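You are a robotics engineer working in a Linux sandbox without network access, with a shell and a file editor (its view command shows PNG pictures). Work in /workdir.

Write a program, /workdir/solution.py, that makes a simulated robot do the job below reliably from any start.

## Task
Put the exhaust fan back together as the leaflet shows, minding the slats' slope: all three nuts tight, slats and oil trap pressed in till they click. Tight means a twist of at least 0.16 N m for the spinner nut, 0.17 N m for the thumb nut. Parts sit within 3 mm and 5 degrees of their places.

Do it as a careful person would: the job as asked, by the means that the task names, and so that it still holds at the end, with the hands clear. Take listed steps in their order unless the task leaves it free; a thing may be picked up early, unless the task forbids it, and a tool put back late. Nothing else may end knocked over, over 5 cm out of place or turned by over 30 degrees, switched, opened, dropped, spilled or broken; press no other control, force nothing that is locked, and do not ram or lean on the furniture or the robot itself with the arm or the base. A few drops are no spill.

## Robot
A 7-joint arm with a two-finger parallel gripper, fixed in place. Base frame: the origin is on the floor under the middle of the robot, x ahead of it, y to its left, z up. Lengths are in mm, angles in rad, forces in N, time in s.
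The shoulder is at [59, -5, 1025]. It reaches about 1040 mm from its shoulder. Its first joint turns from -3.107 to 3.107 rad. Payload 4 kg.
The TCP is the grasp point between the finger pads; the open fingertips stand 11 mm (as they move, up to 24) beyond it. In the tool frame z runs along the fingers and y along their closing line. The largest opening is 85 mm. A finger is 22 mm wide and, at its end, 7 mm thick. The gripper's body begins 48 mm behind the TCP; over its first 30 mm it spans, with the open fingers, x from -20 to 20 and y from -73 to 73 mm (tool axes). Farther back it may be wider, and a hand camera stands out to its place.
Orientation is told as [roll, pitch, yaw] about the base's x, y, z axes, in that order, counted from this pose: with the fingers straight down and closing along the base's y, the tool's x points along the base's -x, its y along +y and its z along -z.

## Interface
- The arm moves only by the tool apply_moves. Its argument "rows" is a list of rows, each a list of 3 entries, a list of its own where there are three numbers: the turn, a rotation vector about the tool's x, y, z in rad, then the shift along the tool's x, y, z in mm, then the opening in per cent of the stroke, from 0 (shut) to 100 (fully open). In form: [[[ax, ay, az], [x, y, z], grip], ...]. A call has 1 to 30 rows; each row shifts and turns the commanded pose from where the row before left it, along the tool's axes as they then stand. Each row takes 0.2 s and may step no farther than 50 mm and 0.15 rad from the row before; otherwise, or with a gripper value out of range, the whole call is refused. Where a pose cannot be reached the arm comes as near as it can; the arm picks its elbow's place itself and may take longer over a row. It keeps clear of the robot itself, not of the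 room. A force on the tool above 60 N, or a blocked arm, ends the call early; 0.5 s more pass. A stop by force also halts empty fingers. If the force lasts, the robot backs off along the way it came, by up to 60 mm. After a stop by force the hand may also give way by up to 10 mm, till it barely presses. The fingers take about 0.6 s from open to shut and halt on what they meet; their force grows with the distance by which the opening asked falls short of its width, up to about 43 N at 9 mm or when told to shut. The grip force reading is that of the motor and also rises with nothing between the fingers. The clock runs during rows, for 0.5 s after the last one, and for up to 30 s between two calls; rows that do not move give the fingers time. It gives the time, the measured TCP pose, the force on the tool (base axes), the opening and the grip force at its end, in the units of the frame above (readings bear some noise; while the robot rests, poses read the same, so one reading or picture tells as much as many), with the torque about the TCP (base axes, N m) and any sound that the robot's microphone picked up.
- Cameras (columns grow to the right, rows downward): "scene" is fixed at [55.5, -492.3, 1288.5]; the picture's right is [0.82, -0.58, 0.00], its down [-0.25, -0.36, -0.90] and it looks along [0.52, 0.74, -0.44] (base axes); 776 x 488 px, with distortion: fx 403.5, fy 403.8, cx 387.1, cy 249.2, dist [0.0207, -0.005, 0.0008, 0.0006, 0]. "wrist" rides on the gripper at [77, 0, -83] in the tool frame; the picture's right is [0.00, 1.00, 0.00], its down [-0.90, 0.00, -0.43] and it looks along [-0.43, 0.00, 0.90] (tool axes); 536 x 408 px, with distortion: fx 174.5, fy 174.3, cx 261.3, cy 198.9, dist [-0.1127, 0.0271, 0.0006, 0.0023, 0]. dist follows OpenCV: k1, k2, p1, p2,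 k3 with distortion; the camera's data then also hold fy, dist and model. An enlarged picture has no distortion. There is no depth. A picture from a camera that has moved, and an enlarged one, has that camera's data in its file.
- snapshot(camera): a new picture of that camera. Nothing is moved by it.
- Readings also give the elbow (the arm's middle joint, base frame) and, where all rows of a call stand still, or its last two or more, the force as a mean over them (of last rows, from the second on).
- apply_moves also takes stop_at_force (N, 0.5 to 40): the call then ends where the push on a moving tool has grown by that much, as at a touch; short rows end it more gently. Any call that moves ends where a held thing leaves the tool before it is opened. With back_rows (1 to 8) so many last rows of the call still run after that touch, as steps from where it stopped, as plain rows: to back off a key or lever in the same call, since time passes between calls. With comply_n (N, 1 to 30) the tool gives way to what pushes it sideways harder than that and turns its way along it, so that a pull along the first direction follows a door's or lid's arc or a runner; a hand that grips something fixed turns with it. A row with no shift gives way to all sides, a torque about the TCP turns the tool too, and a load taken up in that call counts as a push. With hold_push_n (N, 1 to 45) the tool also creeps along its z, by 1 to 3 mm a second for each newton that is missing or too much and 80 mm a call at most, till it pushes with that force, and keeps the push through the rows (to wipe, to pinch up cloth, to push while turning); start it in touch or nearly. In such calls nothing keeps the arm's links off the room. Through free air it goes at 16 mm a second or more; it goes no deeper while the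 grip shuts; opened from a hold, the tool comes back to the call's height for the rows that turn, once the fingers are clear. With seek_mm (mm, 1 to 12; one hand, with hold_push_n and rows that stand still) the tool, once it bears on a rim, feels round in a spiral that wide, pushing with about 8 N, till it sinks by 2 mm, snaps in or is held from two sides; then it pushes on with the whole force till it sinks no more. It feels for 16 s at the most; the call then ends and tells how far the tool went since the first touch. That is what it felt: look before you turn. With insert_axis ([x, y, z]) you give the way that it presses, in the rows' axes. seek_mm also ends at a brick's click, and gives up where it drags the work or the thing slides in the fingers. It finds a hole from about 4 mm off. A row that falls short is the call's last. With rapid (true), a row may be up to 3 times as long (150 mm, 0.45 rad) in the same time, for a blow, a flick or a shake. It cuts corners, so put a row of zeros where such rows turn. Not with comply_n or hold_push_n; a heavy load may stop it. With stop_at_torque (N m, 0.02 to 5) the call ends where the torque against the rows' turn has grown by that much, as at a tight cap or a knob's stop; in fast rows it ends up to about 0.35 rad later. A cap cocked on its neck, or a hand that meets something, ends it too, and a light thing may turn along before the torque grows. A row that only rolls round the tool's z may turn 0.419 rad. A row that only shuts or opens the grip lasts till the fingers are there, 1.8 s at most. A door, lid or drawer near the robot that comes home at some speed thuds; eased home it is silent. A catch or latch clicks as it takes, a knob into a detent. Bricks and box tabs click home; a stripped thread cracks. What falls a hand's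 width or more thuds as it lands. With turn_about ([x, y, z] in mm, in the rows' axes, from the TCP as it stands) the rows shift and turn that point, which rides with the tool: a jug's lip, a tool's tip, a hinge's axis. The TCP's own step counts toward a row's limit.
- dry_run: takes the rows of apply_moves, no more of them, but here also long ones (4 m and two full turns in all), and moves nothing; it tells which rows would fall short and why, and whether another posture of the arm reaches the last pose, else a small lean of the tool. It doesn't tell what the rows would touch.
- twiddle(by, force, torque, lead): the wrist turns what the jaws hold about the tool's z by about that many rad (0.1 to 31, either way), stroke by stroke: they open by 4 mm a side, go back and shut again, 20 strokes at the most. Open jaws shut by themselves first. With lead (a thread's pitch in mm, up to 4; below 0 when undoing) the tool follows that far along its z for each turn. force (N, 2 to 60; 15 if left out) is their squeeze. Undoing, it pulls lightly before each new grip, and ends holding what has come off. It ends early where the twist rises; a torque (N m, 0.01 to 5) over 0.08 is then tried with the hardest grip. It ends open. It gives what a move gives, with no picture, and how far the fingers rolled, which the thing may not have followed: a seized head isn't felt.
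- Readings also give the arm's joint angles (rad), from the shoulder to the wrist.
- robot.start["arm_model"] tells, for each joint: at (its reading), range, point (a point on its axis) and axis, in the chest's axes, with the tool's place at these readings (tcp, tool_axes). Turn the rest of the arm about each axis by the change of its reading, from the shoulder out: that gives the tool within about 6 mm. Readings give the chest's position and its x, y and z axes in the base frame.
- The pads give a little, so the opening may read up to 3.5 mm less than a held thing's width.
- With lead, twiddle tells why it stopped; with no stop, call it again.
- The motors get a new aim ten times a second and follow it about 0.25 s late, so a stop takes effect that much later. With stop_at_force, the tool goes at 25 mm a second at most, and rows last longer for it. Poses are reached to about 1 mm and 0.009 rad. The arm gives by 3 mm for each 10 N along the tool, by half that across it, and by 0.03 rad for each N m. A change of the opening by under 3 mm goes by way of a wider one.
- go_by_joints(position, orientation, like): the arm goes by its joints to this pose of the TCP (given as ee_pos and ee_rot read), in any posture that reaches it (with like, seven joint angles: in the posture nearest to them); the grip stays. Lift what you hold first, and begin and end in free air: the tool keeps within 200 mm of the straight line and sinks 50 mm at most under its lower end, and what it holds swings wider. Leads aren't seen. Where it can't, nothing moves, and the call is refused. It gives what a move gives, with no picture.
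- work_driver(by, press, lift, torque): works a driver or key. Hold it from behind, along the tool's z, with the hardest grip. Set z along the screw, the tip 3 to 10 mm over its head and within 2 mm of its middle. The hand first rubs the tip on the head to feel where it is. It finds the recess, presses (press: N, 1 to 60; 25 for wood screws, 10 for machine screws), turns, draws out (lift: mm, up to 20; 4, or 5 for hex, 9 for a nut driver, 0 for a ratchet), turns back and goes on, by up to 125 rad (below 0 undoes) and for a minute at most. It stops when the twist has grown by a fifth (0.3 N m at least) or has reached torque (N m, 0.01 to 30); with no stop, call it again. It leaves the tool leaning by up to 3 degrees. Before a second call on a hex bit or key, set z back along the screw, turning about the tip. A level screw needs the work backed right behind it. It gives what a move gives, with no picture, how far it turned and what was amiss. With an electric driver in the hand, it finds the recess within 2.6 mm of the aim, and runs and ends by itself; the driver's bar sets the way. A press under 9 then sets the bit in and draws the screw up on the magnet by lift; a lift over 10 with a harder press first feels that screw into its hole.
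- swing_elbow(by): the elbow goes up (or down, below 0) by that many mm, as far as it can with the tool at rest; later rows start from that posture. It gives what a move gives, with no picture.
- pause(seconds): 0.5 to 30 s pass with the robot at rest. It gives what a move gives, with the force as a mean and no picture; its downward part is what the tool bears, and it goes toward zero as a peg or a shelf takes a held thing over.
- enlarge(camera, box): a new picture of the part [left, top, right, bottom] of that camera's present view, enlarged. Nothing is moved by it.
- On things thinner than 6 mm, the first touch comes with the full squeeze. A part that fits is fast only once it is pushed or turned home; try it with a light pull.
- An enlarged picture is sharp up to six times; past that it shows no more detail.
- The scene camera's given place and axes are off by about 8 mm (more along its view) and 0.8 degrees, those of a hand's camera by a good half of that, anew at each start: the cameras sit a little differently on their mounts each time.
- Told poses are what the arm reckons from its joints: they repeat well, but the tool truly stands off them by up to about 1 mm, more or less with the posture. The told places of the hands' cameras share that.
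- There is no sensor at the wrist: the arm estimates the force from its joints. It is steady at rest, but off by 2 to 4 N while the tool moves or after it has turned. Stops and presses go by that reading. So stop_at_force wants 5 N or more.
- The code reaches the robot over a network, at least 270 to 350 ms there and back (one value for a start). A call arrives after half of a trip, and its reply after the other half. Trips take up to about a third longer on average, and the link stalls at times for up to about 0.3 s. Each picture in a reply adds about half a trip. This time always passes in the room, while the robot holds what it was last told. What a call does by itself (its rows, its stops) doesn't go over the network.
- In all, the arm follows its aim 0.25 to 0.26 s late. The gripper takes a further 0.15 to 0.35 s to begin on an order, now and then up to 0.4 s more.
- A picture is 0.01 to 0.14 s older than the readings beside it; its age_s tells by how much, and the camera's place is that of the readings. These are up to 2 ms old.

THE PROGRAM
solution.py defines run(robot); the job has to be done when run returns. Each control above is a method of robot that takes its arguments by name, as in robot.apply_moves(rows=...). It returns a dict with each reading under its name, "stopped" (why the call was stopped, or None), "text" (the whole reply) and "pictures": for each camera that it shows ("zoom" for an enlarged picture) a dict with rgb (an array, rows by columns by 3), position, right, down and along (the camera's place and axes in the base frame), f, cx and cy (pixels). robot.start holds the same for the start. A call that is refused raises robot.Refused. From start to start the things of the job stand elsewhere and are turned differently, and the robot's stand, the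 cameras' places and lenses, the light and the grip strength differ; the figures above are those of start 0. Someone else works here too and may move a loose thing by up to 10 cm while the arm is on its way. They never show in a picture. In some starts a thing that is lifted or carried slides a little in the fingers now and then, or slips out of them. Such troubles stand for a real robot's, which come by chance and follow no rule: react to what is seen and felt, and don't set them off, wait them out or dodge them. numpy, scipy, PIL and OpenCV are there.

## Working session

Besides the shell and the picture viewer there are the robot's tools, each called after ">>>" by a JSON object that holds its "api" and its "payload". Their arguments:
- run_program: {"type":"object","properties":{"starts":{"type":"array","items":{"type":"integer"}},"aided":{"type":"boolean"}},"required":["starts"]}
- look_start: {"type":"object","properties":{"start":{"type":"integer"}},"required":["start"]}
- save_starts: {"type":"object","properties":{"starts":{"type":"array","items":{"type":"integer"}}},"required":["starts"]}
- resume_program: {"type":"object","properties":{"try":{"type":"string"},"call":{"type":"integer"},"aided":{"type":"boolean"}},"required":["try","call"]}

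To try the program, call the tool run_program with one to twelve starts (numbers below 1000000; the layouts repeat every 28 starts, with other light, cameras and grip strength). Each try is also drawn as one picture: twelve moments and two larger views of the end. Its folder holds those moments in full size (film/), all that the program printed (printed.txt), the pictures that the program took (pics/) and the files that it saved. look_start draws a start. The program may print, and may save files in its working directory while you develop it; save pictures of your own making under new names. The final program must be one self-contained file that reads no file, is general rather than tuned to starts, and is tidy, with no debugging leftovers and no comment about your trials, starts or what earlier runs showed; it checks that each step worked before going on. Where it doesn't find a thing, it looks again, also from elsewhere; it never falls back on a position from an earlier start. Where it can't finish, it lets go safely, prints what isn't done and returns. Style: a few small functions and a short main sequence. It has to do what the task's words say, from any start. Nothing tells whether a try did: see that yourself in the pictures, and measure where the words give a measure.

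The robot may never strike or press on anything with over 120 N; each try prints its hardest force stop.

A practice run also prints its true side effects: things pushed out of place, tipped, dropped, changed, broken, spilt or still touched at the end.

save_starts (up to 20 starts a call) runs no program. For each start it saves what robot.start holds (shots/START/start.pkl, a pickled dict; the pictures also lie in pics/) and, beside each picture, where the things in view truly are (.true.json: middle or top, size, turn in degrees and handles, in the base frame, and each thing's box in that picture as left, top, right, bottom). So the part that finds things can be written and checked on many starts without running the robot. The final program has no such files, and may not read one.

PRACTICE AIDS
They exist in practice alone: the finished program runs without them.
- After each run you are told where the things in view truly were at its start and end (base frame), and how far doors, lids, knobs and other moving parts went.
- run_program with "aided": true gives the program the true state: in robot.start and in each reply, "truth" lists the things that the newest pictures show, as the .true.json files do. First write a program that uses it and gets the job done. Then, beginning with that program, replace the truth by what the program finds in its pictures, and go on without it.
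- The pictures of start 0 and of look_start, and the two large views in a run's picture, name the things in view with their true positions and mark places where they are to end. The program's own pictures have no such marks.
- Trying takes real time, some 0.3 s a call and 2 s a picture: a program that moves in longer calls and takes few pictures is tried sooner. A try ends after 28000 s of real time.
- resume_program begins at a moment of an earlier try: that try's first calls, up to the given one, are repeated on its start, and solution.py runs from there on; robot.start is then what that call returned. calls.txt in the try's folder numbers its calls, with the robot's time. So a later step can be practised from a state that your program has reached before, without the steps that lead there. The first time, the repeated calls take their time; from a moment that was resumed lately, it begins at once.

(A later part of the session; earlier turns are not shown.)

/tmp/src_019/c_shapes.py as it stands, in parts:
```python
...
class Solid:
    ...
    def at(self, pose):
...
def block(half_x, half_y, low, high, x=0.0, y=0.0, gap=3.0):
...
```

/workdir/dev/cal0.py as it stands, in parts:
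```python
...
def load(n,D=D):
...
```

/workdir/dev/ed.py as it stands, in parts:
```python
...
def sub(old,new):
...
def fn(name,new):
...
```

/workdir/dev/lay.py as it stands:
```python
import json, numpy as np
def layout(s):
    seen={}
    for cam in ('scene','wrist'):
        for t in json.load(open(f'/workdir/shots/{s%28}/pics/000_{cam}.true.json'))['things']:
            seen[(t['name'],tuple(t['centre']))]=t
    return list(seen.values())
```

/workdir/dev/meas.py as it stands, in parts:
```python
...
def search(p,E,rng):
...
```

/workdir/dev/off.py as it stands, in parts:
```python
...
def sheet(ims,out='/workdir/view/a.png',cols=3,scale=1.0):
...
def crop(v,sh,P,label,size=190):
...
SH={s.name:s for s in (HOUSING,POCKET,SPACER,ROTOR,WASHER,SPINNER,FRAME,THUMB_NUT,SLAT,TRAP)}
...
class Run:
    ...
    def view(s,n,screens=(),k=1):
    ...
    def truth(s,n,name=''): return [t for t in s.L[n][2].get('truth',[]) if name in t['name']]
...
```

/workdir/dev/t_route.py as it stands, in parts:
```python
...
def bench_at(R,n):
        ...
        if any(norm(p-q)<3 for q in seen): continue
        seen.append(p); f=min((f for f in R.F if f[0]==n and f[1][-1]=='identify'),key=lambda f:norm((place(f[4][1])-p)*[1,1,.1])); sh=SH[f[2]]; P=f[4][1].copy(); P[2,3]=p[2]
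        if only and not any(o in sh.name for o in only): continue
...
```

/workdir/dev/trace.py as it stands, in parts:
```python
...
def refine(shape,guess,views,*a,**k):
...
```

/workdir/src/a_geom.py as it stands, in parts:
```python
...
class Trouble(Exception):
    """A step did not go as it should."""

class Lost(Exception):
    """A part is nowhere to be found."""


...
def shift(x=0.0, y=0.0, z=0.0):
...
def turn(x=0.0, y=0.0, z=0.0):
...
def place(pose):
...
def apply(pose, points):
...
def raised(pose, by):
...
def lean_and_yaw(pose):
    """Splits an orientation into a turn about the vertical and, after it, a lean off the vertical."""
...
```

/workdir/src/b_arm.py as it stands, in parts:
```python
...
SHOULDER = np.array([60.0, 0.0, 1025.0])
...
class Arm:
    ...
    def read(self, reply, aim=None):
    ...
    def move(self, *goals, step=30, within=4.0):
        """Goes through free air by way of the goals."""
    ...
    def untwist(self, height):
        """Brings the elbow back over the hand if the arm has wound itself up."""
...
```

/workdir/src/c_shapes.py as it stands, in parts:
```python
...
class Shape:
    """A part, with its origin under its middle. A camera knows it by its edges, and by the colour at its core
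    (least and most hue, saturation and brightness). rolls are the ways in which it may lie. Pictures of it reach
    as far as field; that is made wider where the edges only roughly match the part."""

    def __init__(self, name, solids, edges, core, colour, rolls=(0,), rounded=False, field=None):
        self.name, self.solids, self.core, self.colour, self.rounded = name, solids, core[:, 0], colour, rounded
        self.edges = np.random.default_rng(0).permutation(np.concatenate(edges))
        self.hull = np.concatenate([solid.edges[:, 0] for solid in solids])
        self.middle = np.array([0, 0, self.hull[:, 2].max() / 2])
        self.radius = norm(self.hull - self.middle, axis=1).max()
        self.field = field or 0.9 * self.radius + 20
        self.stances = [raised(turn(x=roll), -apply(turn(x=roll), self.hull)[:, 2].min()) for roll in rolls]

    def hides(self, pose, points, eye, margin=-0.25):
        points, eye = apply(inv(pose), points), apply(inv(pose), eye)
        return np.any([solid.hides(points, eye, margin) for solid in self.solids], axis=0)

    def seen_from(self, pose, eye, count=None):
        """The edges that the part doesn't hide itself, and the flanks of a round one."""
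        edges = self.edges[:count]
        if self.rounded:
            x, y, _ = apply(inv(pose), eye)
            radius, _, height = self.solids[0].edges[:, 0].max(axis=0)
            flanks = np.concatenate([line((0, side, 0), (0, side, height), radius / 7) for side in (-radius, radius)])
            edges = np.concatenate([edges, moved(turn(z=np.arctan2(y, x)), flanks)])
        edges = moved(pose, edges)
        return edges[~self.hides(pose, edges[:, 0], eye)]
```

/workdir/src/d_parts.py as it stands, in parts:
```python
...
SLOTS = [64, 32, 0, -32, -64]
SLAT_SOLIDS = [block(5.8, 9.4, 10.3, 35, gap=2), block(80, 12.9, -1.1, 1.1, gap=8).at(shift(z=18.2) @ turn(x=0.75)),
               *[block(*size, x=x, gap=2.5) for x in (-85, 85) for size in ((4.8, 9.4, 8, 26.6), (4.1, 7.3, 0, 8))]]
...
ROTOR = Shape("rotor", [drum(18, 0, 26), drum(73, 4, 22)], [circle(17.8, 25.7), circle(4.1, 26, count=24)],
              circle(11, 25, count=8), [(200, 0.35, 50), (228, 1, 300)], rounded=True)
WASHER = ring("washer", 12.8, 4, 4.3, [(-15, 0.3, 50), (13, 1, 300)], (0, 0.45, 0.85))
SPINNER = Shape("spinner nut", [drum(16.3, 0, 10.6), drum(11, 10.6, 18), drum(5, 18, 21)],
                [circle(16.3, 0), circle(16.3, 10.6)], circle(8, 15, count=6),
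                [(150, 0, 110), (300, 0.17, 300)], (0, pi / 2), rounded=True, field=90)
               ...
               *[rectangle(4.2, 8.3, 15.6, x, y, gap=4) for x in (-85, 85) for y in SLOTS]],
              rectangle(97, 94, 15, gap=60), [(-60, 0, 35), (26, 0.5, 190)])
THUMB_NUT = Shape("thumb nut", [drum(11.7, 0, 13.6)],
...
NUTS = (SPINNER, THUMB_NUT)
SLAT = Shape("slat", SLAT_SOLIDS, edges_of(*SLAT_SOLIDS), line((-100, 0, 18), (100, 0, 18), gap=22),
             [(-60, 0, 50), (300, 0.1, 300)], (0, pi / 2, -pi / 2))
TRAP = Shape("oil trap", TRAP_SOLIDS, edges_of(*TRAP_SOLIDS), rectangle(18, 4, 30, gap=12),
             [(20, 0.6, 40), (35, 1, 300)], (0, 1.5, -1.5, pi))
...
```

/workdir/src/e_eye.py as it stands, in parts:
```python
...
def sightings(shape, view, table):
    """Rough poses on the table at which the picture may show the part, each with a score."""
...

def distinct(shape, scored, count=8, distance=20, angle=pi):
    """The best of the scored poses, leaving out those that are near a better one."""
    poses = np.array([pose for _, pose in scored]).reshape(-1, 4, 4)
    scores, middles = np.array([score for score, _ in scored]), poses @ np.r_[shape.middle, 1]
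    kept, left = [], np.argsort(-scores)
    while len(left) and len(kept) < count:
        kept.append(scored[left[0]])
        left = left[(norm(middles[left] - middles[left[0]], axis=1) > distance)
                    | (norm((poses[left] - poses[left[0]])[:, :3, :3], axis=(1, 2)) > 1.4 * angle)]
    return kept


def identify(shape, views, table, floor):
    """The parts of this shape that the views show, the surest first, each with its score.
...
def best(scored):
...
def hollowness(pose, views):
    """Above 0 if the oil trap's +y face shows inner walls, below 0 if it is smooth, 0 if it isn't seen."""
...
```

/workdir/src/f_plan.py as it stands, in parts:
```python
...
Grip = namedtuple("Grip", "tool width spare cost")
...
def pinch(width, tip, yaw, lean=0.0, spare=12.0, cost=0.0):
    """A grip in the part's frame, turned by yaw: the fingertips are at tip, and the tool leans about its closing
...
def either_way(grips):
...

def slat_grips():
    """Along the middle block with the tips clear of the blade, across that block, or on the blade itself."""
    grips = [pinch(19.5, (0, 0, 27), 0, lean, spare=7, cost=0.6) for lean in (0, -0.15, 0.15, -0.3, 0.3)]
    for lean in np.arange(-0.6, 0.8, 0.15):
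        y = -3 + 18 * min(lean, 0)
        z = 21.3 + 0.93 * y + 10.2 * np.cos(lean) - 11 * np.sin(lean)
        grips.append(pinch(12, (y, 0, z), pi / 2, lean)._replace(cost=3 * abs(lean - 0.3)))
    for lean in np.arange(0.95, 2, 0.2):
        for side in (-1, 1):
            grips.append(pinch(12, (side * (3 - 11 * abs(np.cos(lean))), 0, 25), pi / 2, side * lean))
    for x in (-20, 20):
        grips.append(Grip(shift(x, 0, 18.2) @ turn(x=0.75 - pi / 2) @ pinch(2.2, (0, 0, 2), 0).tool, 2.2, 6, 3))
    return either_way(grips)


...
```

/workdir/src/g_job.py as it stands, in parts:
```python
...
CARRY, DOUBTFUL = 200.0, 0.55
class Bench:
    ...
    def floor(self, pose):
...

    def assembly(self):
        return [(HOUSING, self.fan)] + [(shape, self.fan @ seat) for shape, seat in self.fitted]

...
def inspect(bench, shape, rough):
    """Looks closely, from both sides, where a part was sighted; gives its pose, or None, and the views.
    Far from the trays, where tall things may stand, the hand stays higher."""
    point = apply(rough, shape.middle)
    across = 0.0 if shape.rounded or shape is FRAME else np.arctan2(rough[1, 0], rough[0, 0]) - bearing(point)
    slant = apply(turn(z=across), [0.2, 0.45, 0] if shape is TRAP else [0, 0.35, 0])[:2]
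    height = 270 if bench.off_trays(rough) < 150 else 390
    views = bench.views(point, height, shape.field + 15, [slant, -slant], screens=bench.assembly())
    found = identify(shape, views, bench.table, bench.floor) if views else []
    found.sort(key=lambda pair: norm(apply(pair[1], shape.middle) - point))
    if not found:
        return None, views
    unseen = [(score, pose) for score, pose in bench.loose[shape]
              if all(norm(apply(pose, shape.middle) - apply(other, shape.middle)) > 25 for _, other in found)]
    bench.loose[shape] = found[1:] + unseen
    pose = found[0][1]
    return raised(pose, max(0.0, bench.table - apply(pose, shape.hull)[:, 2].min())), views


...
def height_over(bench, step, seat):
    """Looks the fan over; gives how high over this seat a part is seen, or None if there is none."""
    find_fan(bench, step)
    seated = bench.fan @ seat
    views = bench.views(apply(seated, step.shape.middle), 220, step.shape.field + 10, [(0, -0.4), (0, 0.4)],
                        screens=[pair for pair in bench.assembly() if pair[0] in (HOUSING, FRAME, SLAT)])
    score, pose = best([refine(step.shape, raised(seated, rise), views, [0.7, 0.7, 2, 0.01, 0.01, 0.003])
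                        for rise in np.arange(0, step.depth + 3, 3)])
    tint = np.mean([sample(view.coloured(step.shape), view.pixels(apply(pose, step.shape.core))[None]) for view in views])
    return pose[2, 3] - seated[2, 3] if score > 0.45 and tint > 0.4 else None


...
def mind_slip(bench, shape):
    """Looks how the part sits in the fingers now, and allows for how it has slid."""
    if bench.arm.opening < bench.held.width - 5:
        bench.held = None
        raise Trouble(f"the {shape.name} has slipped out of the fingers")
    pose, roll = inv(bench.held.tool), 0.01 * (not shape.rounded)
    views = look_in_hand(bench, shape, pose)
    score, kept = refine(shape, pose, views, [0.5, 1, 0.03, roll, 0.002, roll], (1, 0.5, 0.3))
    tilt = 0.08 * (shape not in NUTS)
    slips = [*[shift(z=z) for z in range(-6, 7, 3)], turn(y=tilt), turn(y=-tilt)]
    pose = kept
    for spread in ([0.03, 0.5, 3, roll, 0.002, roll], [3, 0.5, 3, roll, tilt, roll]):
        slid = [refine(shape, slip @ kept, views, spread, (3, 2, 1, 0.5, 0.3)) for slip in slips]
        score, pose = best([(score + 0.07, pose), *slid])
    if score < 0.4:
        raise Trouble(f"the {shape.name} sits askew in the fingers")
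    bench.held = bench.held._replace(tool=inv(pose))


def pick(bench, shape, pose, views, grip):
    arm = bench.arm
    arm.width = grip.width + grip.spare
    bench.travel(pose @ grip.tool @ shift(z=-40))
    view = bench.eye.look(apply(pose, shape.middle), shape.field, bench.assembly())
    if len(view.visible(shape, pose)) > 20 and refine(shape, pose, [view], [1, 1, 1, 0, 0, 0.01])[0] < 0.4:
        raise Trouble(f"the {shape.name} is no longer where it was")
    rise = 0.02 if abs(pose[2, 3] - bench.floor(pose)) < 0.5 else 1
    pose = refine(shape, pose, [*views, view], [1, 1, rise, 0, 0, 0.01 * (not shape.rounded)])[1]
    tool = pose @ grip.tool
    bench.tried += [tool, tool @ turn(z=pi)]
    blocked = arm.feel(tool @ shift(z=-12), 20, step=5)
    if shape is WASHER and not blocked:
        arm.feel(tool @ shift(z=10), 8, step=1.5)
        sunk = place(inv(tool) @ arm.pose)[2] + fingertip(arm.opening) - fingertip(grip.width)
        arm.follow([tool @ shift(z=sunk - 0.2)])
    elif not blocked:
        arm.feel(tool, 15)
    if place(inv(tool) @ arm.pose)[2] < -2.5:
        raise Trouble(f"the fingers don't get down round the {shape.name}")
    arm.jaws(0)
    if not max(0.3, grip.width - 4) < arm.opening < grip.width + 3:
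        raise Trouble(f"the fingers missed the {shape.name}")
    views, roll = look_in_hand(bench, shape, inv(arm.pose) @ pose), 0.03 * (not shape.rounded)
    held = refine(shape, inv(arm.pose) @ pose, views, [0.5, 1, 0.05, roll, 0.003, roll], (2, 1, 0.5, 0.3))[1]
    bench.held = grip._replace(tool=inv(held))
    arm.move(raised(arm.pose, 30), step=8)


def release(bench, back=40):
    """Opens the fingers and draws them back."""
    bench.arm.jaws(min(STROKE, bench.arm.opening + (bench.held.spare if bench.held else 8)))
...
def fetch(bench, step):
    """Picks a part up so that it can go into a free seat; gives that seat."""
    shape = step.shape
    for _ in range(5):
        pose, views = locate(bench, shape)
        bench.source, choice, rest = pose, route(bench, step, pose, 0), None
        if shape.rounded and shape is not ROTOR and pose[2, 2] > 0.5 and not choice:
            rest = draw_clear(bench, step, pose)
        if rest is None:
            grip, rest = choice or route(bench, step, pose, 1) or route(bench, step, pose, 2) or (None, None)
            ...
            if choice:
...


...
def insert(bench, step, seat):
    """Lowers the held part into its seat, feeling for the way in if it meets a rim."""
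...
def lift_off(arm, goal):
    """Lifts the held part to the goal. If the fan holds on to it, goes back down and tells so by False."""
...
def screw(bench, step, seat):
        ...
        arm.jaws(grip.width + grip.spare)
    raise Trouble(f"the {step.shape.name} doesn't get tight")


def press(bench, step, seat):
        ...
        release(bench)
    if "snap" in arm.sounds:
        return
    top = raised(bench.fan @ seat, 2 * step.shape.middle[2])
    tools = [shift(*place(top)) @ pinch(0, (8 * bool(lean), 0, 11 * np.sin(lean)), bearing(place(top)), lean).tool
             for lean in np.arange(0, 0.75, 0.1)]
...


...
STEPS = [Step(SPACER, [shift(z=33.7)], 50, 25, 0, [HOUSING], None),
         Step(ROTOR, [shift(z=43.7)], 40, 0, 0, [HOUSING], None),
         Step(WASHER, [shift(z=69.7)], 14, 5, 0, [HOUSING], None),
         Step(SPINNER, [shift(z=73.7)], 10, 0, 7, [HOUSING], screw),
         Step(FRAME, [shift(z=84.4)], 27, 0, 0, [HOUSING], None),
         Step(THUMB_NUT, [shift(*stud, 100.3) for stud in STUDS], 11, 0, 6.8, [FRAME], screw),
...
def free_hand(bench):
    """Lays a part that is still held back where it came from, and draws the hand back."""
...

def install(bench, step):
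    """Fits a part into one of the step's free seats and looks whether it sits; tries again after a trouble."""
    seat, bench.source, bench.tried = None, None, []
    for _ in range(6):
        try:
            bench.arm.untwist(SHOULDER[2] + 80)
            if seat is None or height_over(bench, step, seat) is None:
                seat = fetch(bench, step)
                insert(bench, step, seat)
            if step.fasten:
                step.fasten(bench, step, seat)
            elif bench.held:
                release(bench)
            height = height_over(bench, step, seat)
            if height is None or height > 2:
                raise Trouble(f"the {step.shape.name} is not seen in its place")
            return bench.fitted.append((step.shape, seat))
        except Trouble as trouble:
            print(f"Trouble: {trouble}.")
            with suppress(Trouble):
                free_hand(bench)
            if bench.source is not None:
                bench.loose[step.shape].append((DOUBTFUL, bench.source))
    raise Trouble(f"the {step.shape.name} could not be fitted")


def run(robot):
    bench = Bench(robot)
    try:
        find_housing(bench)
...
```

View /workdir/view/a.png

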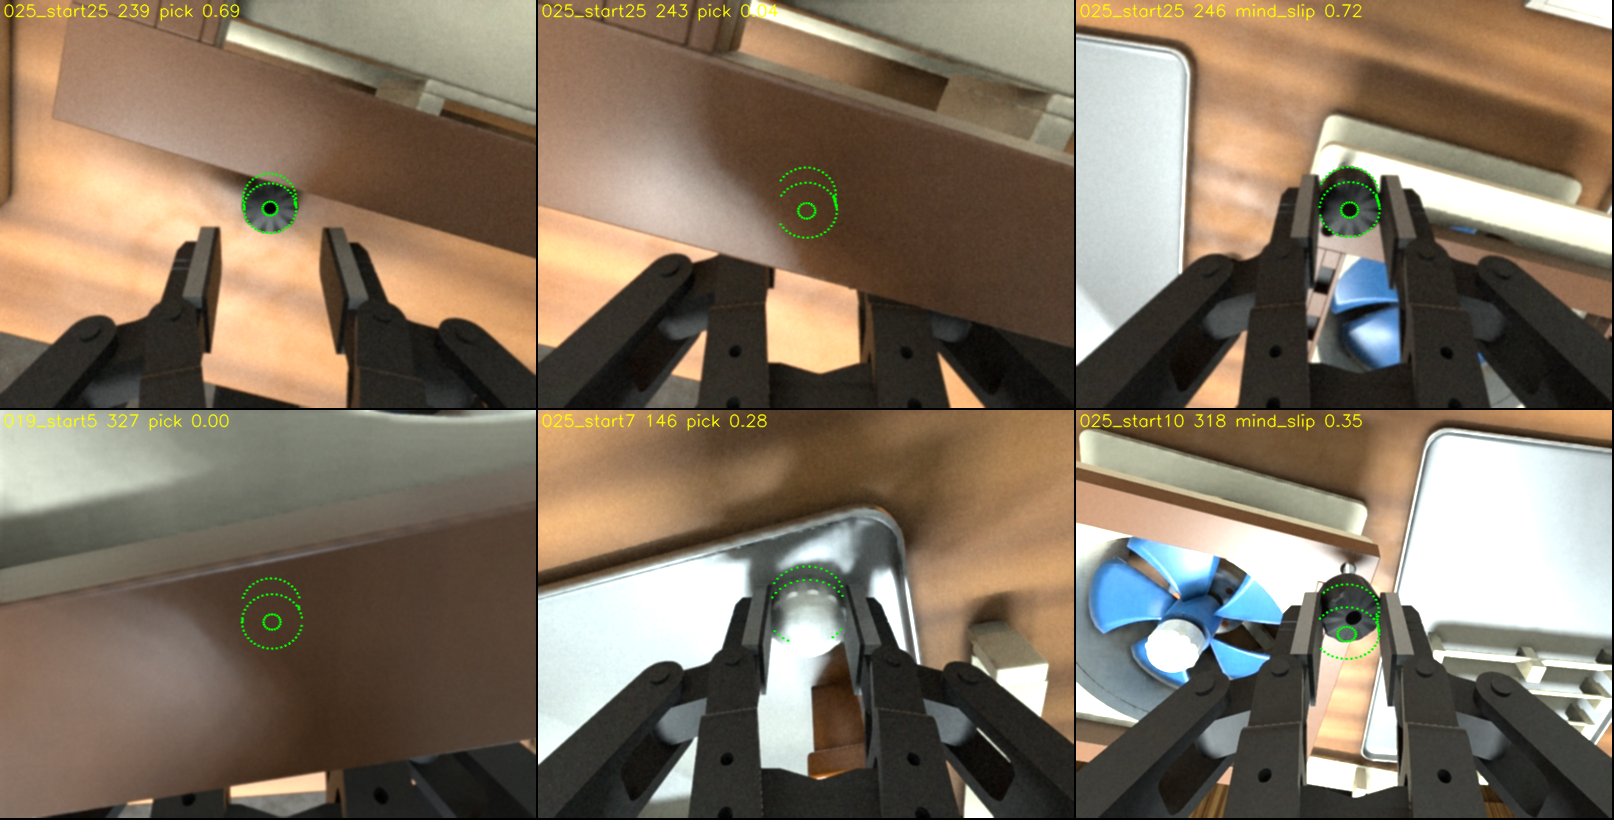

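```bash
cd /workdir && cat dev/ed.py && rm -rf /tmp/src_025 && cp -r src /tmp/src_025 && cat > /tmp/e.py <<'E'
exec(open('/workdir/dev/ed.py').read())
fn('slat_grips','''def slat_grips():
    """Along the middle block or across it, with the fingers clear of the blade; or on the blade itself."""
    grips = [pinch(19.5, (0, 0, 27), 0, lean, spare=7, cost=0.6) for lean in (0, -0.15, 0.15, -0.3, 0.3)]
    for lean in np.arange(-1.95, 2, 0.15):
        y = -3 + 18 * min(lean, 0)
        on_blade = y, 0, 21.3 + 0.93 * y + abs(10.2 * np.cos(lean) - 11 * np.sin(lean))
        over_its_edge = apply(shift(9.4, 0, 29.3) @ turn(y=-lean), [-11, 0, -14])
        tip = on_blade if lean > -0.8 else over_its_edge
        grips.append(pinch(12, tip, pi / 2, lean)._replace(cost=min(3 * abs(lean - 0.3), 2.7)))
    grips += [Grip(BLADE @ turn(x=-pi / 2) @ pinch(2.2, (x, 0, 2), 0).tool, 2.2, 6, 3) for x in (-20, 20)]
    return either_way(grips)
''')
sub('''SLAT_SOLIDS = [block(5.8, 9.4, 10.3, 35, gap=2), block(80, 12.9, -1.1, 1.1, gap=8).at(shift(z=18.2) @ turn(x=0.75)),''',
'''BLADE = shift(z=18.2) @ turn(x=0.75)
SLAT_SOLIDS = [block(5.8, 9.4, 10.3, 35, gap=2), block(80, 12.9, -1.1, 1.1, gap=8).at(BLADE),''')
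sub('''    as far as field; that is made wider where the edges only roughly match the part."""

    def __init__(self, name, solids, edges, core, colour, rolls=(0,), rounded=False, field=None):
        self.name, self.solids, self.core, self.colour, self.rounded = name, solids, core[:, 0], colour, rounded
''','''    as far as field; that is made wider where the edges only roughly match the part. A true fit scores over sure."""

    def __init__(self, name, solids, edges, core, colour, rolls=(0,), rounded=False, field=None, sure=0.4):
        self.name, self.solids, self.core, self.colour = name, solids, core[:, 0], colour
        self.rounded, self.sure = rounded, sure
''')
sub("[(200, 0.35, 50), (228, 1, 300)], rounded=True)","[(200, 0.35, 50), (228, 1, 300)], rounded=True, sure=0.5)")
sub("[(-60, 0, 35), (26, 0.5, 190)])","[(-60, 0, 35), (26, 0.5, 190)], sure=0.65)")
sub("[(-60, 0, 50), (300, 0.1, 300)], (0, pi / 2, -pi / 2))","[(-60, 0, 50), (300, 0.1, 300)], (0, pi / 2, -pi / 2), sure=0.55)")
fn('identify','''def identify(shape, views, level, floor):
    """The parts of this shape that the views show lying at about that level, the surest first, each with its score.
    floor gives the height of the table or tray under a pose; a fit that sinks into it is of a mirror image."""
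    def fit(guess, tilt=0.15, rise=4.0):
        return refine(shape, guess, views, [4, 4, rise, tilt, tilt, 0.1], reaches=(4, 3, 2, 1, 0.5))

    rough = [pair for view in views for pair in sightings(shape, view, level)]
    fitted = [fit(guess) for _, guess in distinct(shape, rough, count=20, distance=8, angle=0.35)]
    twins = [np.eye(4), turn(z=pi)] + [BLADE @ turn(z=pi) @ inv(BLADE)] * (shape is SLAT)
    found = []
    for score, pose in distinct(shape, fitted, count=5, distance=18):
        if shape is TRAP:
            pose = max(pose, pose @ turn(z=pi), key=lambda either: hollowness(either, views))
        elif not shape.rounded:
            score, pose = best([fit(pose @ twin) for twin in twins])
        lean, yaw = lean_and_yaw(pose)
        if norm(lean) < (0.45 if shape in NUTS else 2 / shape.radius):
            flat = shift(*place(pose)) @ turn(z=yaw)
            fits = fit(flat, tilt=0), fit(raised(flat, floor(flat) - flat[2, 3]), tilt=0, rise=0.02)
            pose = best([pair for pair in fits if pair[1][2, 3] > floor(flat) - 1.5])[1]
        found.append((score, pose))
    return [(score, pose) for score, pose in found if score > max(shape.sure, 0.5 if pose[2, 2] > 0.9 else 0.6)]
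''')
sub('''class Lost(Exception):''','''class Unseated(Trouble):
    """A part lies on the fan, but not in its seat."""


class Lost(Exception):''')
sub("identify(shape, views, bench.table, bench.floor) if views","identify(shape, views, apply(rough, shape.hull)[:, 2].min() - 2, bench.floor) if views")
sub("if score > 0.45 and tint > 0.4 else None","if score > step.shape.sure + 0.05 and tint > 0.4 else None")
sub('''    if score < 0.4:
        raise Trouble(f"the {shape.name} sits askew''','''    if score < shape.sure:
        raise Trouble(f"the {shape.name} sits askew''')
sub("[1, 1, 1, 0, 0, 0.01])[0] < 0.4:","[1, 1, 1, 0, 0, 0.01])[0] < shape.sure:")
sub('''    bench.held = grip._replace(tool=inv(held))
    arm.move(raised(arm.pose, 30), step=8)
''','''    bench.held = grip._replace(tool=inv(held))
    if pose[2, 3] < bench.table + 30:
        arm.move(raised(arm.pose, 30), step=8)
    elif not lift_off(arm, raised(arm.pose, 45)):
        raise Trouble(f"the {shape.name} is caught on the fan")
''')
sub('''    raise Trouble(f"the {step.shape.name} doesn't get tight")''','''    raise Unseated(f"the {step.shape.name} doesn't get tight")''')
sub('''        if "snap" in arm.sounds:
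            break
    arm.move(raised(tool, 30), step=10)
''','''        if "snap" in arm.sounds:
            return arm.move(raised(tool, 30), step=10)
    raise Unseated(f"the {step.shape.name} doesn't click")
''')
E
python3 /tmp/e.py; cat dev/t_route.py
```

```text
import re,glob
def _file(test):
    hits=[f for f in glob.glob('/workdir/src/*.py') if test(open(f).read())]; assert len(hits)==1,hits; return hits[0]
def sub(old,new):
    try: path=_file(lambda s:old in s)
    except AssertionError: raise SystemExit('NOT FOUND: '+old[:80])
    s=open(path).read(); assert s.count(old)==1,(old[:60],s.count(old)); open(path,'w').write(s.replace(old,new))
def fn(name,new):
    pat=r'^( *)def %s\('%name; path=_file(lambda s:re.search(pat,s,re.M)); s=open(path).read(); m=re.search(pat,s,re.M)
    rest=s[m.start():].split('\n'); k=1
    while k<len(rest) and (rest[k].strip()=='' or rest[k].startswith(m.group(1)+' ')): k+=1
    while rest[k-1].strip()=='': k-=1
    open(path,'w').write(s[:m.start()]+new.strip('\n')+'\n'+'\n'.join(rest[k:]))
"replans each pick of a run with true trays:  t_route.py run [run ...] [only=name]"
exec(open('/workdir/dev/off.py').read())
import re
only=[a[5:] for a in sys.argv[1:] if a.startswith('only=')]
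def bench_at(R,n):
    st=R.state(n); b=Bench.__new__(Bench); b.fan=st['fan']; b.tried=[]; b.held=None
    if not any(st['loose'].values()): st=dict(st,loose=R.states[sorted(R.states)[1]]['loose'])
    b.loose={s.shape:list(st['loose'][s.shape.name]) for s in STEPS}; b.fitted=[(STEPS[i].shape,STEPS[i].seats[j]) for i,j in st['fitted']]
    tr={t['name']:t for k in range(40) for t in R.truth(k,'tray')}
    b.trays=[(TRAYS[a],p) for a,p in st['trays']] if st.get('trays') else [(TRAYS[int('rotor' in k)],shift(*t['centre'][:2],b.table)@turn(z=np.radians(t['yaw']))) for k,t in tr.items()]
    return b
if __name__=='__main__':
  for run in [a for a in sys.argv[1:] if '=' not in a]:
    R=Run(run); out=[]; seen=[]
    for m in re.finditer(r'^ *(\d+) .*< locate \[<(\S+) (\S+) (\S+) y(\S+) l(\S+)>',open(f'/workdir/runs/{run}/trace.txt').read(),re.M):
        n=int(m[1]); p=np.array(m.groups()[1:4],float)
        if any(norm(p-q)<3 for q in seen): continue
        seen.append(p); f=min((f for f in R.F if f[0]==n and f[1][-1]=='identify'),key=lambda f:norm((place(f[4][1])-p)*[1,1,.1])); sh=SH[f[2]]; P=f[4][1].copy(); P[2,3]=p[2]
        if only and not any(o in sh.name for o in only): continue
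        if sh is TRAP and abs(wrap(lean_and_yaw(P)[1]-np.radians(float(m[5]))))>1: P=P@turn(z=pi)
        if sh.rounded and P[2,2]<.999: P=P@turn(z=np.arctan2(P[2,1],P[2,0]))
        b=bench_at(R,n); step=[s for s in STEPS if s.shape is sh][0]; t0=time.process_time()
        b.loose[sh]=[x for x in b.loose[sh] if norm(apply(x[1],sh.middle)-apply(P,sh.middle))>25]
        for stops in range(3):
            if c:=route(b,step,P,stops): break
        dt=time.process_time()-t0
        out.append(f"{sh.name[:4]}{'^%.0f'%float(m[6]) if P[2,2]<.99 else ''} "+(f"{'T'*stops}{np.arccos(-c[0].tool[2,2]):.1f}/{c[0].width:.0f}{'n' if c[0].spare==5 else ''} g{min(9,clearance(P@c[0].tool,c[0].width+c[0].spare,b.obstacles(),b.table)):.0f}" if c else 'FAIL')+(f' {dt:.0f}s' if dt>4 else ''))
    print(run[9:],len(b.trays) if out else '',' | '.join(out),flush=True)
```

```bash
cd /workdir && cat > /tmp/h.py <<'E'
import re,glob,collections,numpy as np
H=collections.defaultdict(list)
for d in glob.glob('runs/019*')+glob.glob('runs/025*'):
    L=open(d+'/trace.txt').read().split('\n')
    for i,l in enumerate(L):
        if '< height_over' in l:
            m=re.search(r'~ (.*) \[v.*?\] (\S+)',L[i-1]); H[m[1]].append(float(l.split('height_over')[1].split()[0]))
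for k,v in H.items(): v=np.sort(v); print(k,len(v),v[:3],np.median(v),v[-4:])
E
python3 /tmp/h.py; grep -h -A8 '> press' runs/025_start1[01]/trace.txt | grep -c "_force': 35"; grep -h -B1 -A9 '> press  oil' runs/025_start1[08]/trace.txt | cut -c1-170
```

```text
spacer 24 [-1.14 -1.06 -0.95] -0.54 [0.01 0.08 0.31 0.48]
rotor 24 [-1.52 -1.26 -0.96] -0.37 [-0.01 -0.01  0.23  0.39]
washer 23 [-1.22 -1.12 -1.12] -0.85 [-0.31 -0.19 -0.03  0.3 ]
spinner nut 21 [0.11 0.26 0.45] 0.83 [1.25 1.36 1.63 1.71]
frame 21 [-0.45 -0.39 -0.35] -0.24 [0.03 0.07 0.08 0.31]
thumb nut 40 [-0.92 -0.4  -0.2 ] 0.505 [0.89 0.93 0.95 1.09]
slat 88 [-0.12 -0.07 -0.05] 0.485 [0.94 0.95 0.99 1.  ]
oil trap 15 [-1.86 -1.34 -0.05] 0.69 [0.9  0.94 1.01 1.4 ]
0
```

```bash
cd /workdir && for s in 10 18 11; do grep -h -B4 -A12 '> press' runs/025_start$s/trace.txt | tail -17 | sed -E 's/  +/ /g' | cut -c1-170; done; grep -c snap runs/025_start*/trace.txt runs/019_start{6,17,19,20,22}/trace.txt
```

```text
runs/025_start10/trace.txt:6
runs/025_start11/trace.txt:6
runs/025_start16/trace.txt:6
runs/025_start18/trace.txt:6
runs/025_start21/trace.txt:6
runs/025_start23/trace.txt:6
runs/025_start24/trace.txt:5
runs/025_start25/trace.txt:0
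runs/025_start26/trace.txt:6
runs/025_start27/trace.txt:6
runs/025_start5/trace.txt:4
runs/025_start7/trace.txt:6
runs/019_start6/trace.txt:6
runs/019_start17/trace.txt:6
runs/019_start19/trace.txt:6
runs/019_start20/trace.txt:6
runs/019_start22/trace.txt:6
```

```bash
cd /workdir && cat > /tmp/e.py <<'E'
exec(open('/workdir/dev/ed.py').read())
sub('''    bench.held = grip._replace(tool=inv(held))
    if pose[2, 3] < bench.table + 30:
        arm.move(raised(arm.pose, 30), step=8)
    elif not lift_off(arm, raised(arm.pose, 45)):
        raise Trouble(f"the {shape.name} is caught on the fan")
''','''    if bench.on_fan(pose) and not lift_off(arm, raised(arm.pose, 30)):
        raise Trouble(f"the {shape.name} is caught on the fan")
    bench.held = grip._replace(tool=inv(held))
    arm.move(raised(arm.pose, 30), step=8)
''')
sub('''    def assembly(self):''','''    def on_fan(self, pose):
        return abs(place(inv(self.fan) @ pose)[:2]).max() < 135 and pose[2, 3] > self.table + 25

    def assembly(self):''')
sub("if shape.rounded and shape is not ROTOR and pose[2, 2] > 0.5 and not choice:","if shape.radius < 25 and pose[2, 2] > 0.5 and not choice and not bench.on_fan(pose):")
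sub('''    found = identify(shape, views, apply(rough, shape.hull)[:, 2].min() - 2, bench.floor) if views else []
''','''    found = identify(shape, views, apply(rough, shape.hull)[:, 2].min() - 2, bench.floor) if views else []
    found = [(score, pose) for score, pose in found
             if all(apart(shape, pose, at) > 15 for other, at in bench.assembly() if other is shape)]
''')
sub('''    found.sort(key=lambda pair: norm(apply(pair[1], shape.middle) - point))''','''    found.sort(key=lambda pair: apart(shape, pair[1], rough))''')
sub('''              if all(norm(apply(pose, shape.middle) - apply(other, shape.middle)) > 25 for _, other in found)]''','''              if all(apart(shape, pose, other) > 25 for _, other in found)]''')
sub('''def distinct(shape''','''def apart(shape, pose, other):
    return norm(apply(pose, shape.middle) - apply(other, shape.middle))


def distinct(shape''')
fn('install','''def install(bench, step):
    """Fits a part into one of the step's free seats and looks whether it sits. After a trouble it tries again,
    and looks for the part at that seat and where it lay."""
    seat, unseated, bench.source, bench.tried = None, False, None, []
    for _ in range(7):
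        try:
            bench.arm.untwist(SHOULDER[2] + 80)
            if seat is None or height_over(bench, step, seat) is None or unseated:
                if seat is not None:
                    bench.loose[step.shape].append((2.0, raised(bench.fan @ seat, 5)))
                seat = fetch(bench, step)
                insert(bench, step, seat)
            if step.fasten:
                step.fasten(bench, step, seat)
            elif bench.held:
                release(bench)
            height = height_over(bench, step, seat)
            if height is None or height > 2.5:
                raise Unseated(f"the {step.shape.name} is not seen in its place")
            return bench.fitted.append((step.shape, seat))
        except Trouble as trouble:
            print(f"Trouble: {trouble}.")
            unseated = isinstance(trouble, Unseated)
            with suppress(Trouble):
                free_hand(bench)
            if bench.source is not None:
                bench.loose[step.shape].append((DOUBTFUL, bench.source))
    raise Trouble(f"the {step.shape.name} could not be fitted")
''')
E
python3 /tmp/e.py
cat > dev/t_id.py <<'E'
"re-identify offline: t_id.py prefix... only=name"
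exec(open('/workdir/dev/t_route.py').read().split("if __name__")[0])
for d in sorted(sum([glob.glob(f'/workdir/runs/{a}*') for a in sys.argv[1:] if '=' not in a],[])):
    run=d.split('/')[-1]; R=Run(run); out=[]
    for m in re.finditer(r'^ *(\d+) .*> inspect +(.*?) <(\S+) (\S+) (\S+) ',open(d+'/trace.txt').read(),re.M):
        n=int(m[1]); sh=SH[m[2]]
        if only and not any(o in sh.name for o in only): continue
        ns=[k for k in range(n+1,n+8) if k<len(R.L) and R.L[k][0]=='enlarge'][:2]
        b=bench_at(R,n); V=[R.view(k,b.assembly()) for k in ns]
        for sc,P in identify(sh,V,b.table,b.floor):
            T=[t for k in ns for t in R.truth(k,sh.name)]; c=apply(P,sh.middle)
            t=min(T,key=lambda t:norm(t['centre']-c),default=None); le,y=lean_and_yaw(P); le=np.degrees(norm(le)); y=np.degrees(np.arctan2(P[1,0],P[0,0]))
            if t is None: out.append(f'FALSE {n} {sc:.2f}'); continue
            e=norm((t['centre']-c)[:2]); ok=e<(2 if t['tilt']<5 else 5) and abs(le-t['tilt'])<6 and (sh.rounded or abs((y-t['yaw']+180)%360-180)<6)
            out.append(f'{sc:.2f}' if ok else f'[BAD {sh.name} {n} {sc:.2f} e{e:.1f} l{le:.0f}/{t["tilt"]} y{y:.0f}/{t["yaw"]}]')
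    print(run,' '.join(out),flush=True)
E
(python3 dev/t_id.py 025 only=slat only=spinner > /tmp/a.txt &  python3 dev/t_id.py 019 only=slat only=spinner > /tmp/b.txt; wait; cat /tmp/a.txt /tmp/b.txt)
```

```text
025_start10 0.85 0.81 0.80 0.79 0.76 0.63 0.78 0.75 0.72 0.80 0.74 0.77
025_start11 0.74 0.79 0.75 0.72 0.82 0.78 0.76 0.75 0.77 0.73 0.72 0.78 0.78 0.76
025_start16 0.77 0.76 0.81 0.78 0.76 0.79 0.84 0.75
025_start18 0.81 0.81 0.79 0.78 0.77 0.76 0.74 0.79 0.77 0.81 0.80
025_start21 0.81 0.73 0.70 0.69 0.74 0.73 0.71 0.73 0.72 0.74 0.78
025_start23 0.77 0.78 0.75 0.75 0.72 0.69 0.75 0.74 [BAD slat 412 0.73 e2.4 l0/1 y-97/-98.0] 0.77 0.72 0.77 0.76
025_start24 0.83 0.76 0.75 0.72 0.67 0.76 0.80 0.81
025_start25 0.80
025_start26 0.85 0.81 0.80 0.78 0.76 0.70 0.78 0.76 0.75 0.80 0.77 0.71 0.79 0.74 0.78
025_start27 0.79 0.87 0.83 0.81 0.79 0.83 0.82 0.79 0.76 0.79 0.75 0.80 0.77 0.74
025_start5 0.75 0.81 0.78 0.75 0.73 0.73 [BAD slat 438 0.70 e3.3 l1/0 y-91/-90.0] 0.78 0.73 0.71 0.74 0.71 0.71 0.71 0.75 0.76 0.76
025_start7 [BAD spinner nut 136 0.70 e2.9 l0/0 y-1/90.0] 0.78 0.78 0.76 0.74 0.81 0.69 0.82 0.76 0.76 0.78 0.69 0.77
019_start10 0.87 0.82 0.75 0.75 0.70 0.79 0.77 0.66 0.80 0.78 0.73 0.81 0.78
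019_start12 
019_start14 0.85 0.86 0.86 0.85 0.86 0.85 0.82 0.81 0.68
019_start16 [BAD spinner nut 171 0.66 e2.9 l0/0 y0/90.0]
019_start17 0.75 0.86 0.81 0.77 0.75 0.76 0.73 0.70 0.74 0.73 0.75
019_start19 0.87 0.79 0.77 0.75 0.70 0.74 0.76 0.73 0.70 0.77 0.75 0.73 0.76 0.73 0.79
019_start20 0.82 0.78 0.74 0.73 0.73 0.69 0.75 0.73 0.63 0.74 0.73 0.72 0.75 0.73 0.76
019_start21 0.81
019_start22 0.84 0.82 0.78 0.77 0.76 0.74 0.80 0.80 0.75 0.78 0.81 0.82 0.79 0.81
019_start5 0.77 0.77 0.73 0.72 0.72 0.73 0.71 0.71 0.74 0.72 0.71 0.72 0.72 0.76 0.76 0.76 0.77 0.73
019_start6 0.81 0.80 0.82 0.80 0.75 0.83 0.80 0.80 0.79 0.78 0.85
019_start7 [BAD spinner nut 129 0.66 e2.6 l0/0 y2/90.0]
```

```bash
cd /workdir && grep trays runs/025_start7/trace.txt | cut -c1-200; cat > /tmp/t.py <<'E'
exec(open('/workdir/dev/t_route.py').read().split("if __name__")[0])
ims=[]
for run,n in (('025_start7',136),('019_start16',171),('019_start7',129)):
    R=Run(run); b=bench_at(R,n); ns=[k for k in range(n+1,n+8) if R.L[k][0]=='enlarge'][:3]; V=[R.view(k,b.assembly()) for k in ns]
    sc,P=identify(SPINNER,V[:2],b.table,b.floor)[0]; t=R.truth(ns[0],'spinner')[0]
    print(run,sc,place(P),b.table,b.floor(P),t['centre'],t['foot_top_z'],[(place(p)) for _,p in b.trays])
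    T=shift(*t['centre'][:2],b.floor(P)); s2,Q=refine(SPINNER,T,V[:2],[4,4,.02,0,0,.1],(2,1,.5)); print(s2,place(Q))
    s2,Q2=refine(SPINNER,T,V[:2],[4,4,.02,0,0,.1],(4,3,2,1,.5)); print(s2,place(Q2))
    ims+=[crop(v,SPINNER,p,'',260) for p in (P,Q) for v in V]
sheet(ims,cols=6)
E
python3 /tmp/t.py
```

```text
  15   34.4         > find_trays 
  23   58.6         < find_trays None cpu14
  23   58.6           trays [(0, '<594.46 489.72 742.84 y-90.1 l0.0>'), (1, '<606.30 -59.71 742.89 y89.9 l0.0>')]
025_start7 0.6988070635340216 [ 747.86 -147.46  744.79] 740.9859095932434 744.7859095932433 [745.0, -147.0, 754.0] [744.0, 765.0] [array([594.46, 489.72, 742.84]), array([606.3 , -59.71, 742.89])]
0.7800037160570008 [ 745.22 -147.09  744.79]
0.7922298857778434 [ 745.15 -147.06  744.79]
019_start16 0.6640624329922369 [ 797.74 -196.2   744.05] 740.2516008949738 744.0516008949737 [795.0, -197.0, 754.0] [744.0, 765.0] [array([ 655.  , -110.  ,  740.25]), array([645.  , 440.  , 740.25])]
0.7955863853098781 [ 795.35 -196.26  744.05]
0.7981899910157302 [ 795.4  -196.25  744.05]
019_start7 0.6573731536882231 [ 747.55 -147.07  744.3 ] 740.4971915093957 744.2971915093957 [745.0, -147.0, 754.0] [744.0, 765.0] [array([605. , -60. , 740.5]), array([595. , 490. , 740.5])]
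0.7861220176588505 [ 745.17 -146.84  744.3 ]
0.792600789555267 [ 745.1  -146.86  744.3 ]
```

View /workdir/view/a.png

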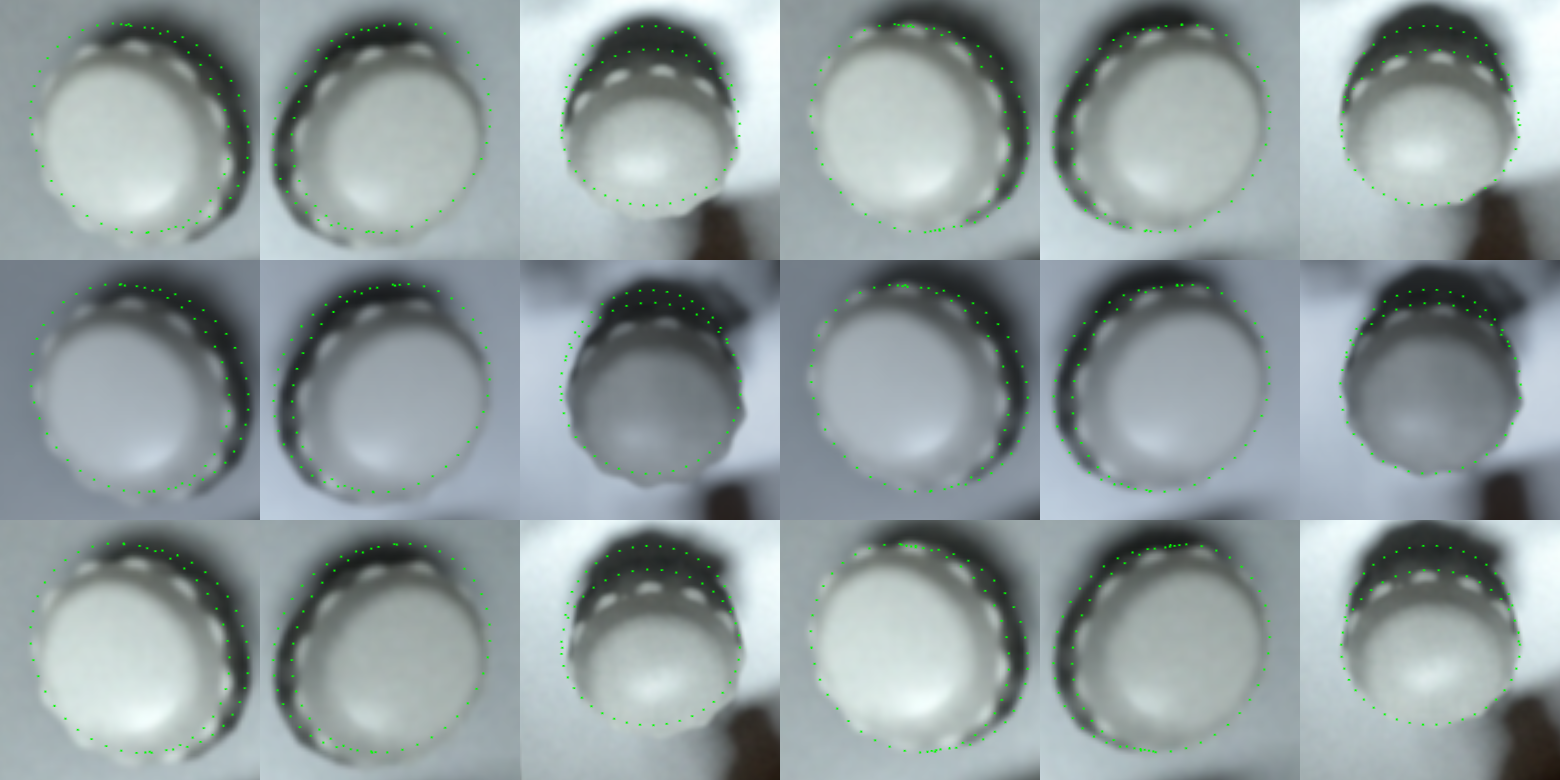

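```bash
cd /workdir && cat > /tmp/e.py <<'E'
exec(open('/workdir/dev/ed.py').read())
sub('''            fits = fit(flat, tilt=0), fit(raised(flat, floor(flat) - flat[2, 3]), tilt=0, rise=0.02)
''','''            fits = [fit(flat, tilt=0)] + [fit(shift(x, y, floor(flat) - flat[2, 3]) @ flat, tilt=0, rise=0.02)
                                          for x in (-3, 0, 3) for y in (-3, 0, 3)]
''')
E
python3 /tmp/e.py; (python3 dev/t_id.py 025 > /tmp/a.txt &  python3 dev/t_id.py 019 only=nut only=washer only=spacer only=trap > /tmp/b.txt; wait; cat /tmp/a.txt /tmp/b.txt | sed -E 's/ 0\.[6-9][0-9]( 0\.[6-9][0-9])+/ ../g'); python3 dev/t_route.py 025_start5 025_start24 019_start22 only=slat
```

```text
025_start10 0.90 [BAD rotor 72 0.92 e2.1 l0/0 y5/-90.0] ..
025_start11 0.91 [BAD rotor 70 0.92 e2.5 l0/0 y-0/-90.0] ..
025_start16 ..
025_start18 ..
025_start21 0.84 [BAD rotor 71 0.90 e2.2 l0/0 y3/-90.0] ..
025_start23 .. [BAD slat 412 0.73 e2.3 l0/1 y-97/-98.0] ..
025_start24 ..
025_start25 ..
025_start26 0.90 [BAD rotor 73 0.93 e2.3 l0/0 y-2/-90.0] ..
025_start27 ..
025_start5 0.88 [BAD rotor 71 0.90 e3.1 l0/0 y3/-90.0] .. [BAD slat 438 0.71 e3.2 l1/0 y-91/-90.0] ..
025_start7 0.88 [BAD rotor 72 0.93 e2.0 l0/0 y3/-90.0] ..
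019_start10 ..
019_start12 ..
019_start14 ..
019_start16 ..
019_start17 ..
019_start19 ..
019_start20 ..
019_start21 ..
019_start22 ..
019_start5 ..
019_start6 ..
019_start7 ..
5 2 slat 0.0/20 g5 | slat 0.0/20 g4 | slat 0.0/20 g9 | slat 0.0/20 g9 | slat^88 TT1.5/12 g9
24 2 slat 0.3/12 g9 | slat 0.1/12 g9 | slat^10 0.1/12 g9 | slat 0.3/12 g9 | slat^29 0.0/20 g9
22 2 slat 0.0/20 g9 | slat 0.3/12 g8 | slat 0.3/12 g8 | slat 0.3/12 g9 | slat^89 T0.6/12 g9 | slat 0.3/12 g9
```

```bash
cd /workdir && cat > /tmp/t.py <<'E'
exec(open('/workdir/dev/off.py').read())
for run,a,b,name,seat in (('025_start24',496,530,'slat',STEPS[6].seats[4]),('025_start25',196,232,'frame',STEPS[4].seats[0])):
    st=pickle.load(open(f'runs/{run}/state{a}.pkl','rb')); st['loose'][name]=[(2.0,raised(st['fan']@seat,5))]
    pickle.dump(st,open(f'runs/{run}/state{b}.pkl','wb'))
E
python3 /tmp/t.py; python3 dev/mk.py limit=1 troubles=3 025_start5:555 025_start24:496 025_start24:530 025_start25:232; rm runs/025_start24/state530.pkl runs/025_start25/state232.pkl
```

```text
025_start5 resume at call 554
025_start24 resume at call 495
025_start24 resume at call 530
025_start25 resume at call 232
```

>>> {"api": "resume_program", "payload": {"try": "runs/025_start25", "call": 232, "aided": true}}

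```text
start 25: the program ran to its end; ended at 618 s after 32 calls; force stops 0; side effects: none; picture: runs/026_start25/film.png
truly, at the start (base frame, mm): fan housing middle [697.0, 96.0, 795.0], turned -90.0 degrees; shaft spacer middle [496.0, 94.0, 745.0], turned 162.0 degrees; fan rotor middle [764.0, -127.0, 757.0], turned -90.0 degrees; louvre frame middle [696.0, 419.0, 752.0], turned -83.0 degrees; spinner nut middle [624.0, -341.0, 750.0], turned -93.0 degrees; thumb nut middle [658.0, 246.0, 747.0], turned -13.0 degrees; thumb nut middle [544.0, 146.0, 747.0], turned 151.0 degrees; louvre slat middle [515.0, -167.0, 762.0], turned -90.0 degrees; louvre slat middle [460.0, -139.0, 758.0], turned -85.0 degrees; louvre slat middle [589.0, -167.0, 762.0], turned -90.0 degrees; louvre slat middle [626.0, -167.0, 762.0], turned -90.0 degrees; louvre slat middle [663.0, -167.0, 762.0], turned -90.0 degrees; oil trap middle [771.0, -358.0, 762.0], turned 123.0 degrees
truly, at the end (base frame, mm): fan housing middle [698.0, 97.0, 795.0], turned -90.0 degrees; fan rotor middle [714.0, 97.0, 797.0], turned -71.0 degrees; louvre frame middle [713.0, 97.0, 833.0], turned -90.0 degrees; spinner nut middle [712.0, 97.0, 825.0], turned -35.0 degrees; thumb nut middle [658.0, 246.0, 747.0], turned -13.0 degrees; thumb nut middle [544.0, 146.0, 747.0], turned 151.0 degrees; louvre slat middle [515.0, -167.0, 762.0], turned -90.0 degrees; louvre slat middle [460.0, -139.0, 758.0], turned -85.0 degrees; louvre slat middle [589.0, -167.0, 762.0], turned -90.0 degrees; louvre slat middle [626.0, -167.0, 762.0], turned -90.0 degrees; louvre slat middle [663.0, -167.0, 762.0], turned -90.0 degrees; oil trap middle [771.0, -358.0, 762.0], turned 123.0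 degrees; rotor tray middle [667.0, -167.0, 745.0], turned -90.0 degrees; fan leaflet middle [1031.0, -120.0, 873.0], turned -88.0 degrees
Stopped: dev limit. Not fitted: 2 thumb nut, 5 slat, 1 oil trap.
sim 617 real 75 cpu 3 calls 32
```

>>> {"api": "resume_program", "payload": {"try": "runs/025_start5", "call": 554, "aided": true}}

```text
start 5: the program ran to its end; ended at 1425 s after 59 calls; force stops 0; side effects: none; picture: runs/027_start5/film.png
truly, at the start (base frame, mm): fan housing middle [696.0, 156.0, 795.0], turned 96.0 degrees; shaft spacer middle [477.0, 596.0, 745.0], turned 23.0 degrees; fan rotor middle [752.0, -70.0, 757.0], turned -90.0 degrees; fibre washer middle [514.0, 542.0, 750.0], turned -132.0 degrees; louvre frame middle [695.0, 435.0, 752.0], turned -87.0 degrees; spinner nut middle [809.0, -185.0, 754.0], turned 99.0 degrees; thumb nut middle [502.0, 154.0, 747.0], turned -18.0 degrees; thumb nut middle [612.0, 634.0, 747.0], turned 98.0 degrees; louvre slat middle [460.0, -21.0, 756.0], turned 100.0 degrees; louvre slat middle [540.0, -110.0, 762.0], turned -90.0 degrees; louvre slat middle [577.0, -110.0, 762.0], turned -90.0 degrees; louvre slat middle [614.0, -110.0, 762.0], turned -90.0 degrees; louvre slat middle [651.0, -110.0, 762.0], turned -90.0 degrees; oil trap middle [797.0, -292.0, 762.0], turned 42.0 degrees
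truly, at the end (base frame, mm): fan housing middle [694.0, 156.0, 795.0], turned 96.0 degrees; fan rotor middle [682.0, 155.0, 797.0], turned -72.0 degrees; louvre frame middle [680.0, 155.0, 833.0], turned 96.0 degrees; spinner nut middle [680.0, 154.0, 825.0], turned 117.0 degrees; thumb nut middle [577.0, 235.0, 848.0], turned -166.0 degrees; thumb nut middle [596.0, 54.0, 848.0], turned 36.0 degrees; louvre slat middle [616.0, 148.0, 851.0], turned 95.0 degrees; louvre slat middle [744.0, 161.0, 851.0], turned 96.0 degrees; louvre slat middle [648.0, 151.0, 851.0], turned 96.0 degrees; louvre slat middle [712.0, 158.0, 851.0], turned 96.0 degrees; louvre slat middle [680.0, 155.0, 851.0], turned 96.0 degrees; oil trap middle [797.0, -292.0, 762.0], turned 42.0 degrees; rotor tray middle [655.0, -110.0, 745.0], turned -90.0 degrees
Stopped: dev limit. Not fitted: 1 oil trap.
sim 1424 real 189 cpu 12 calls 59
```

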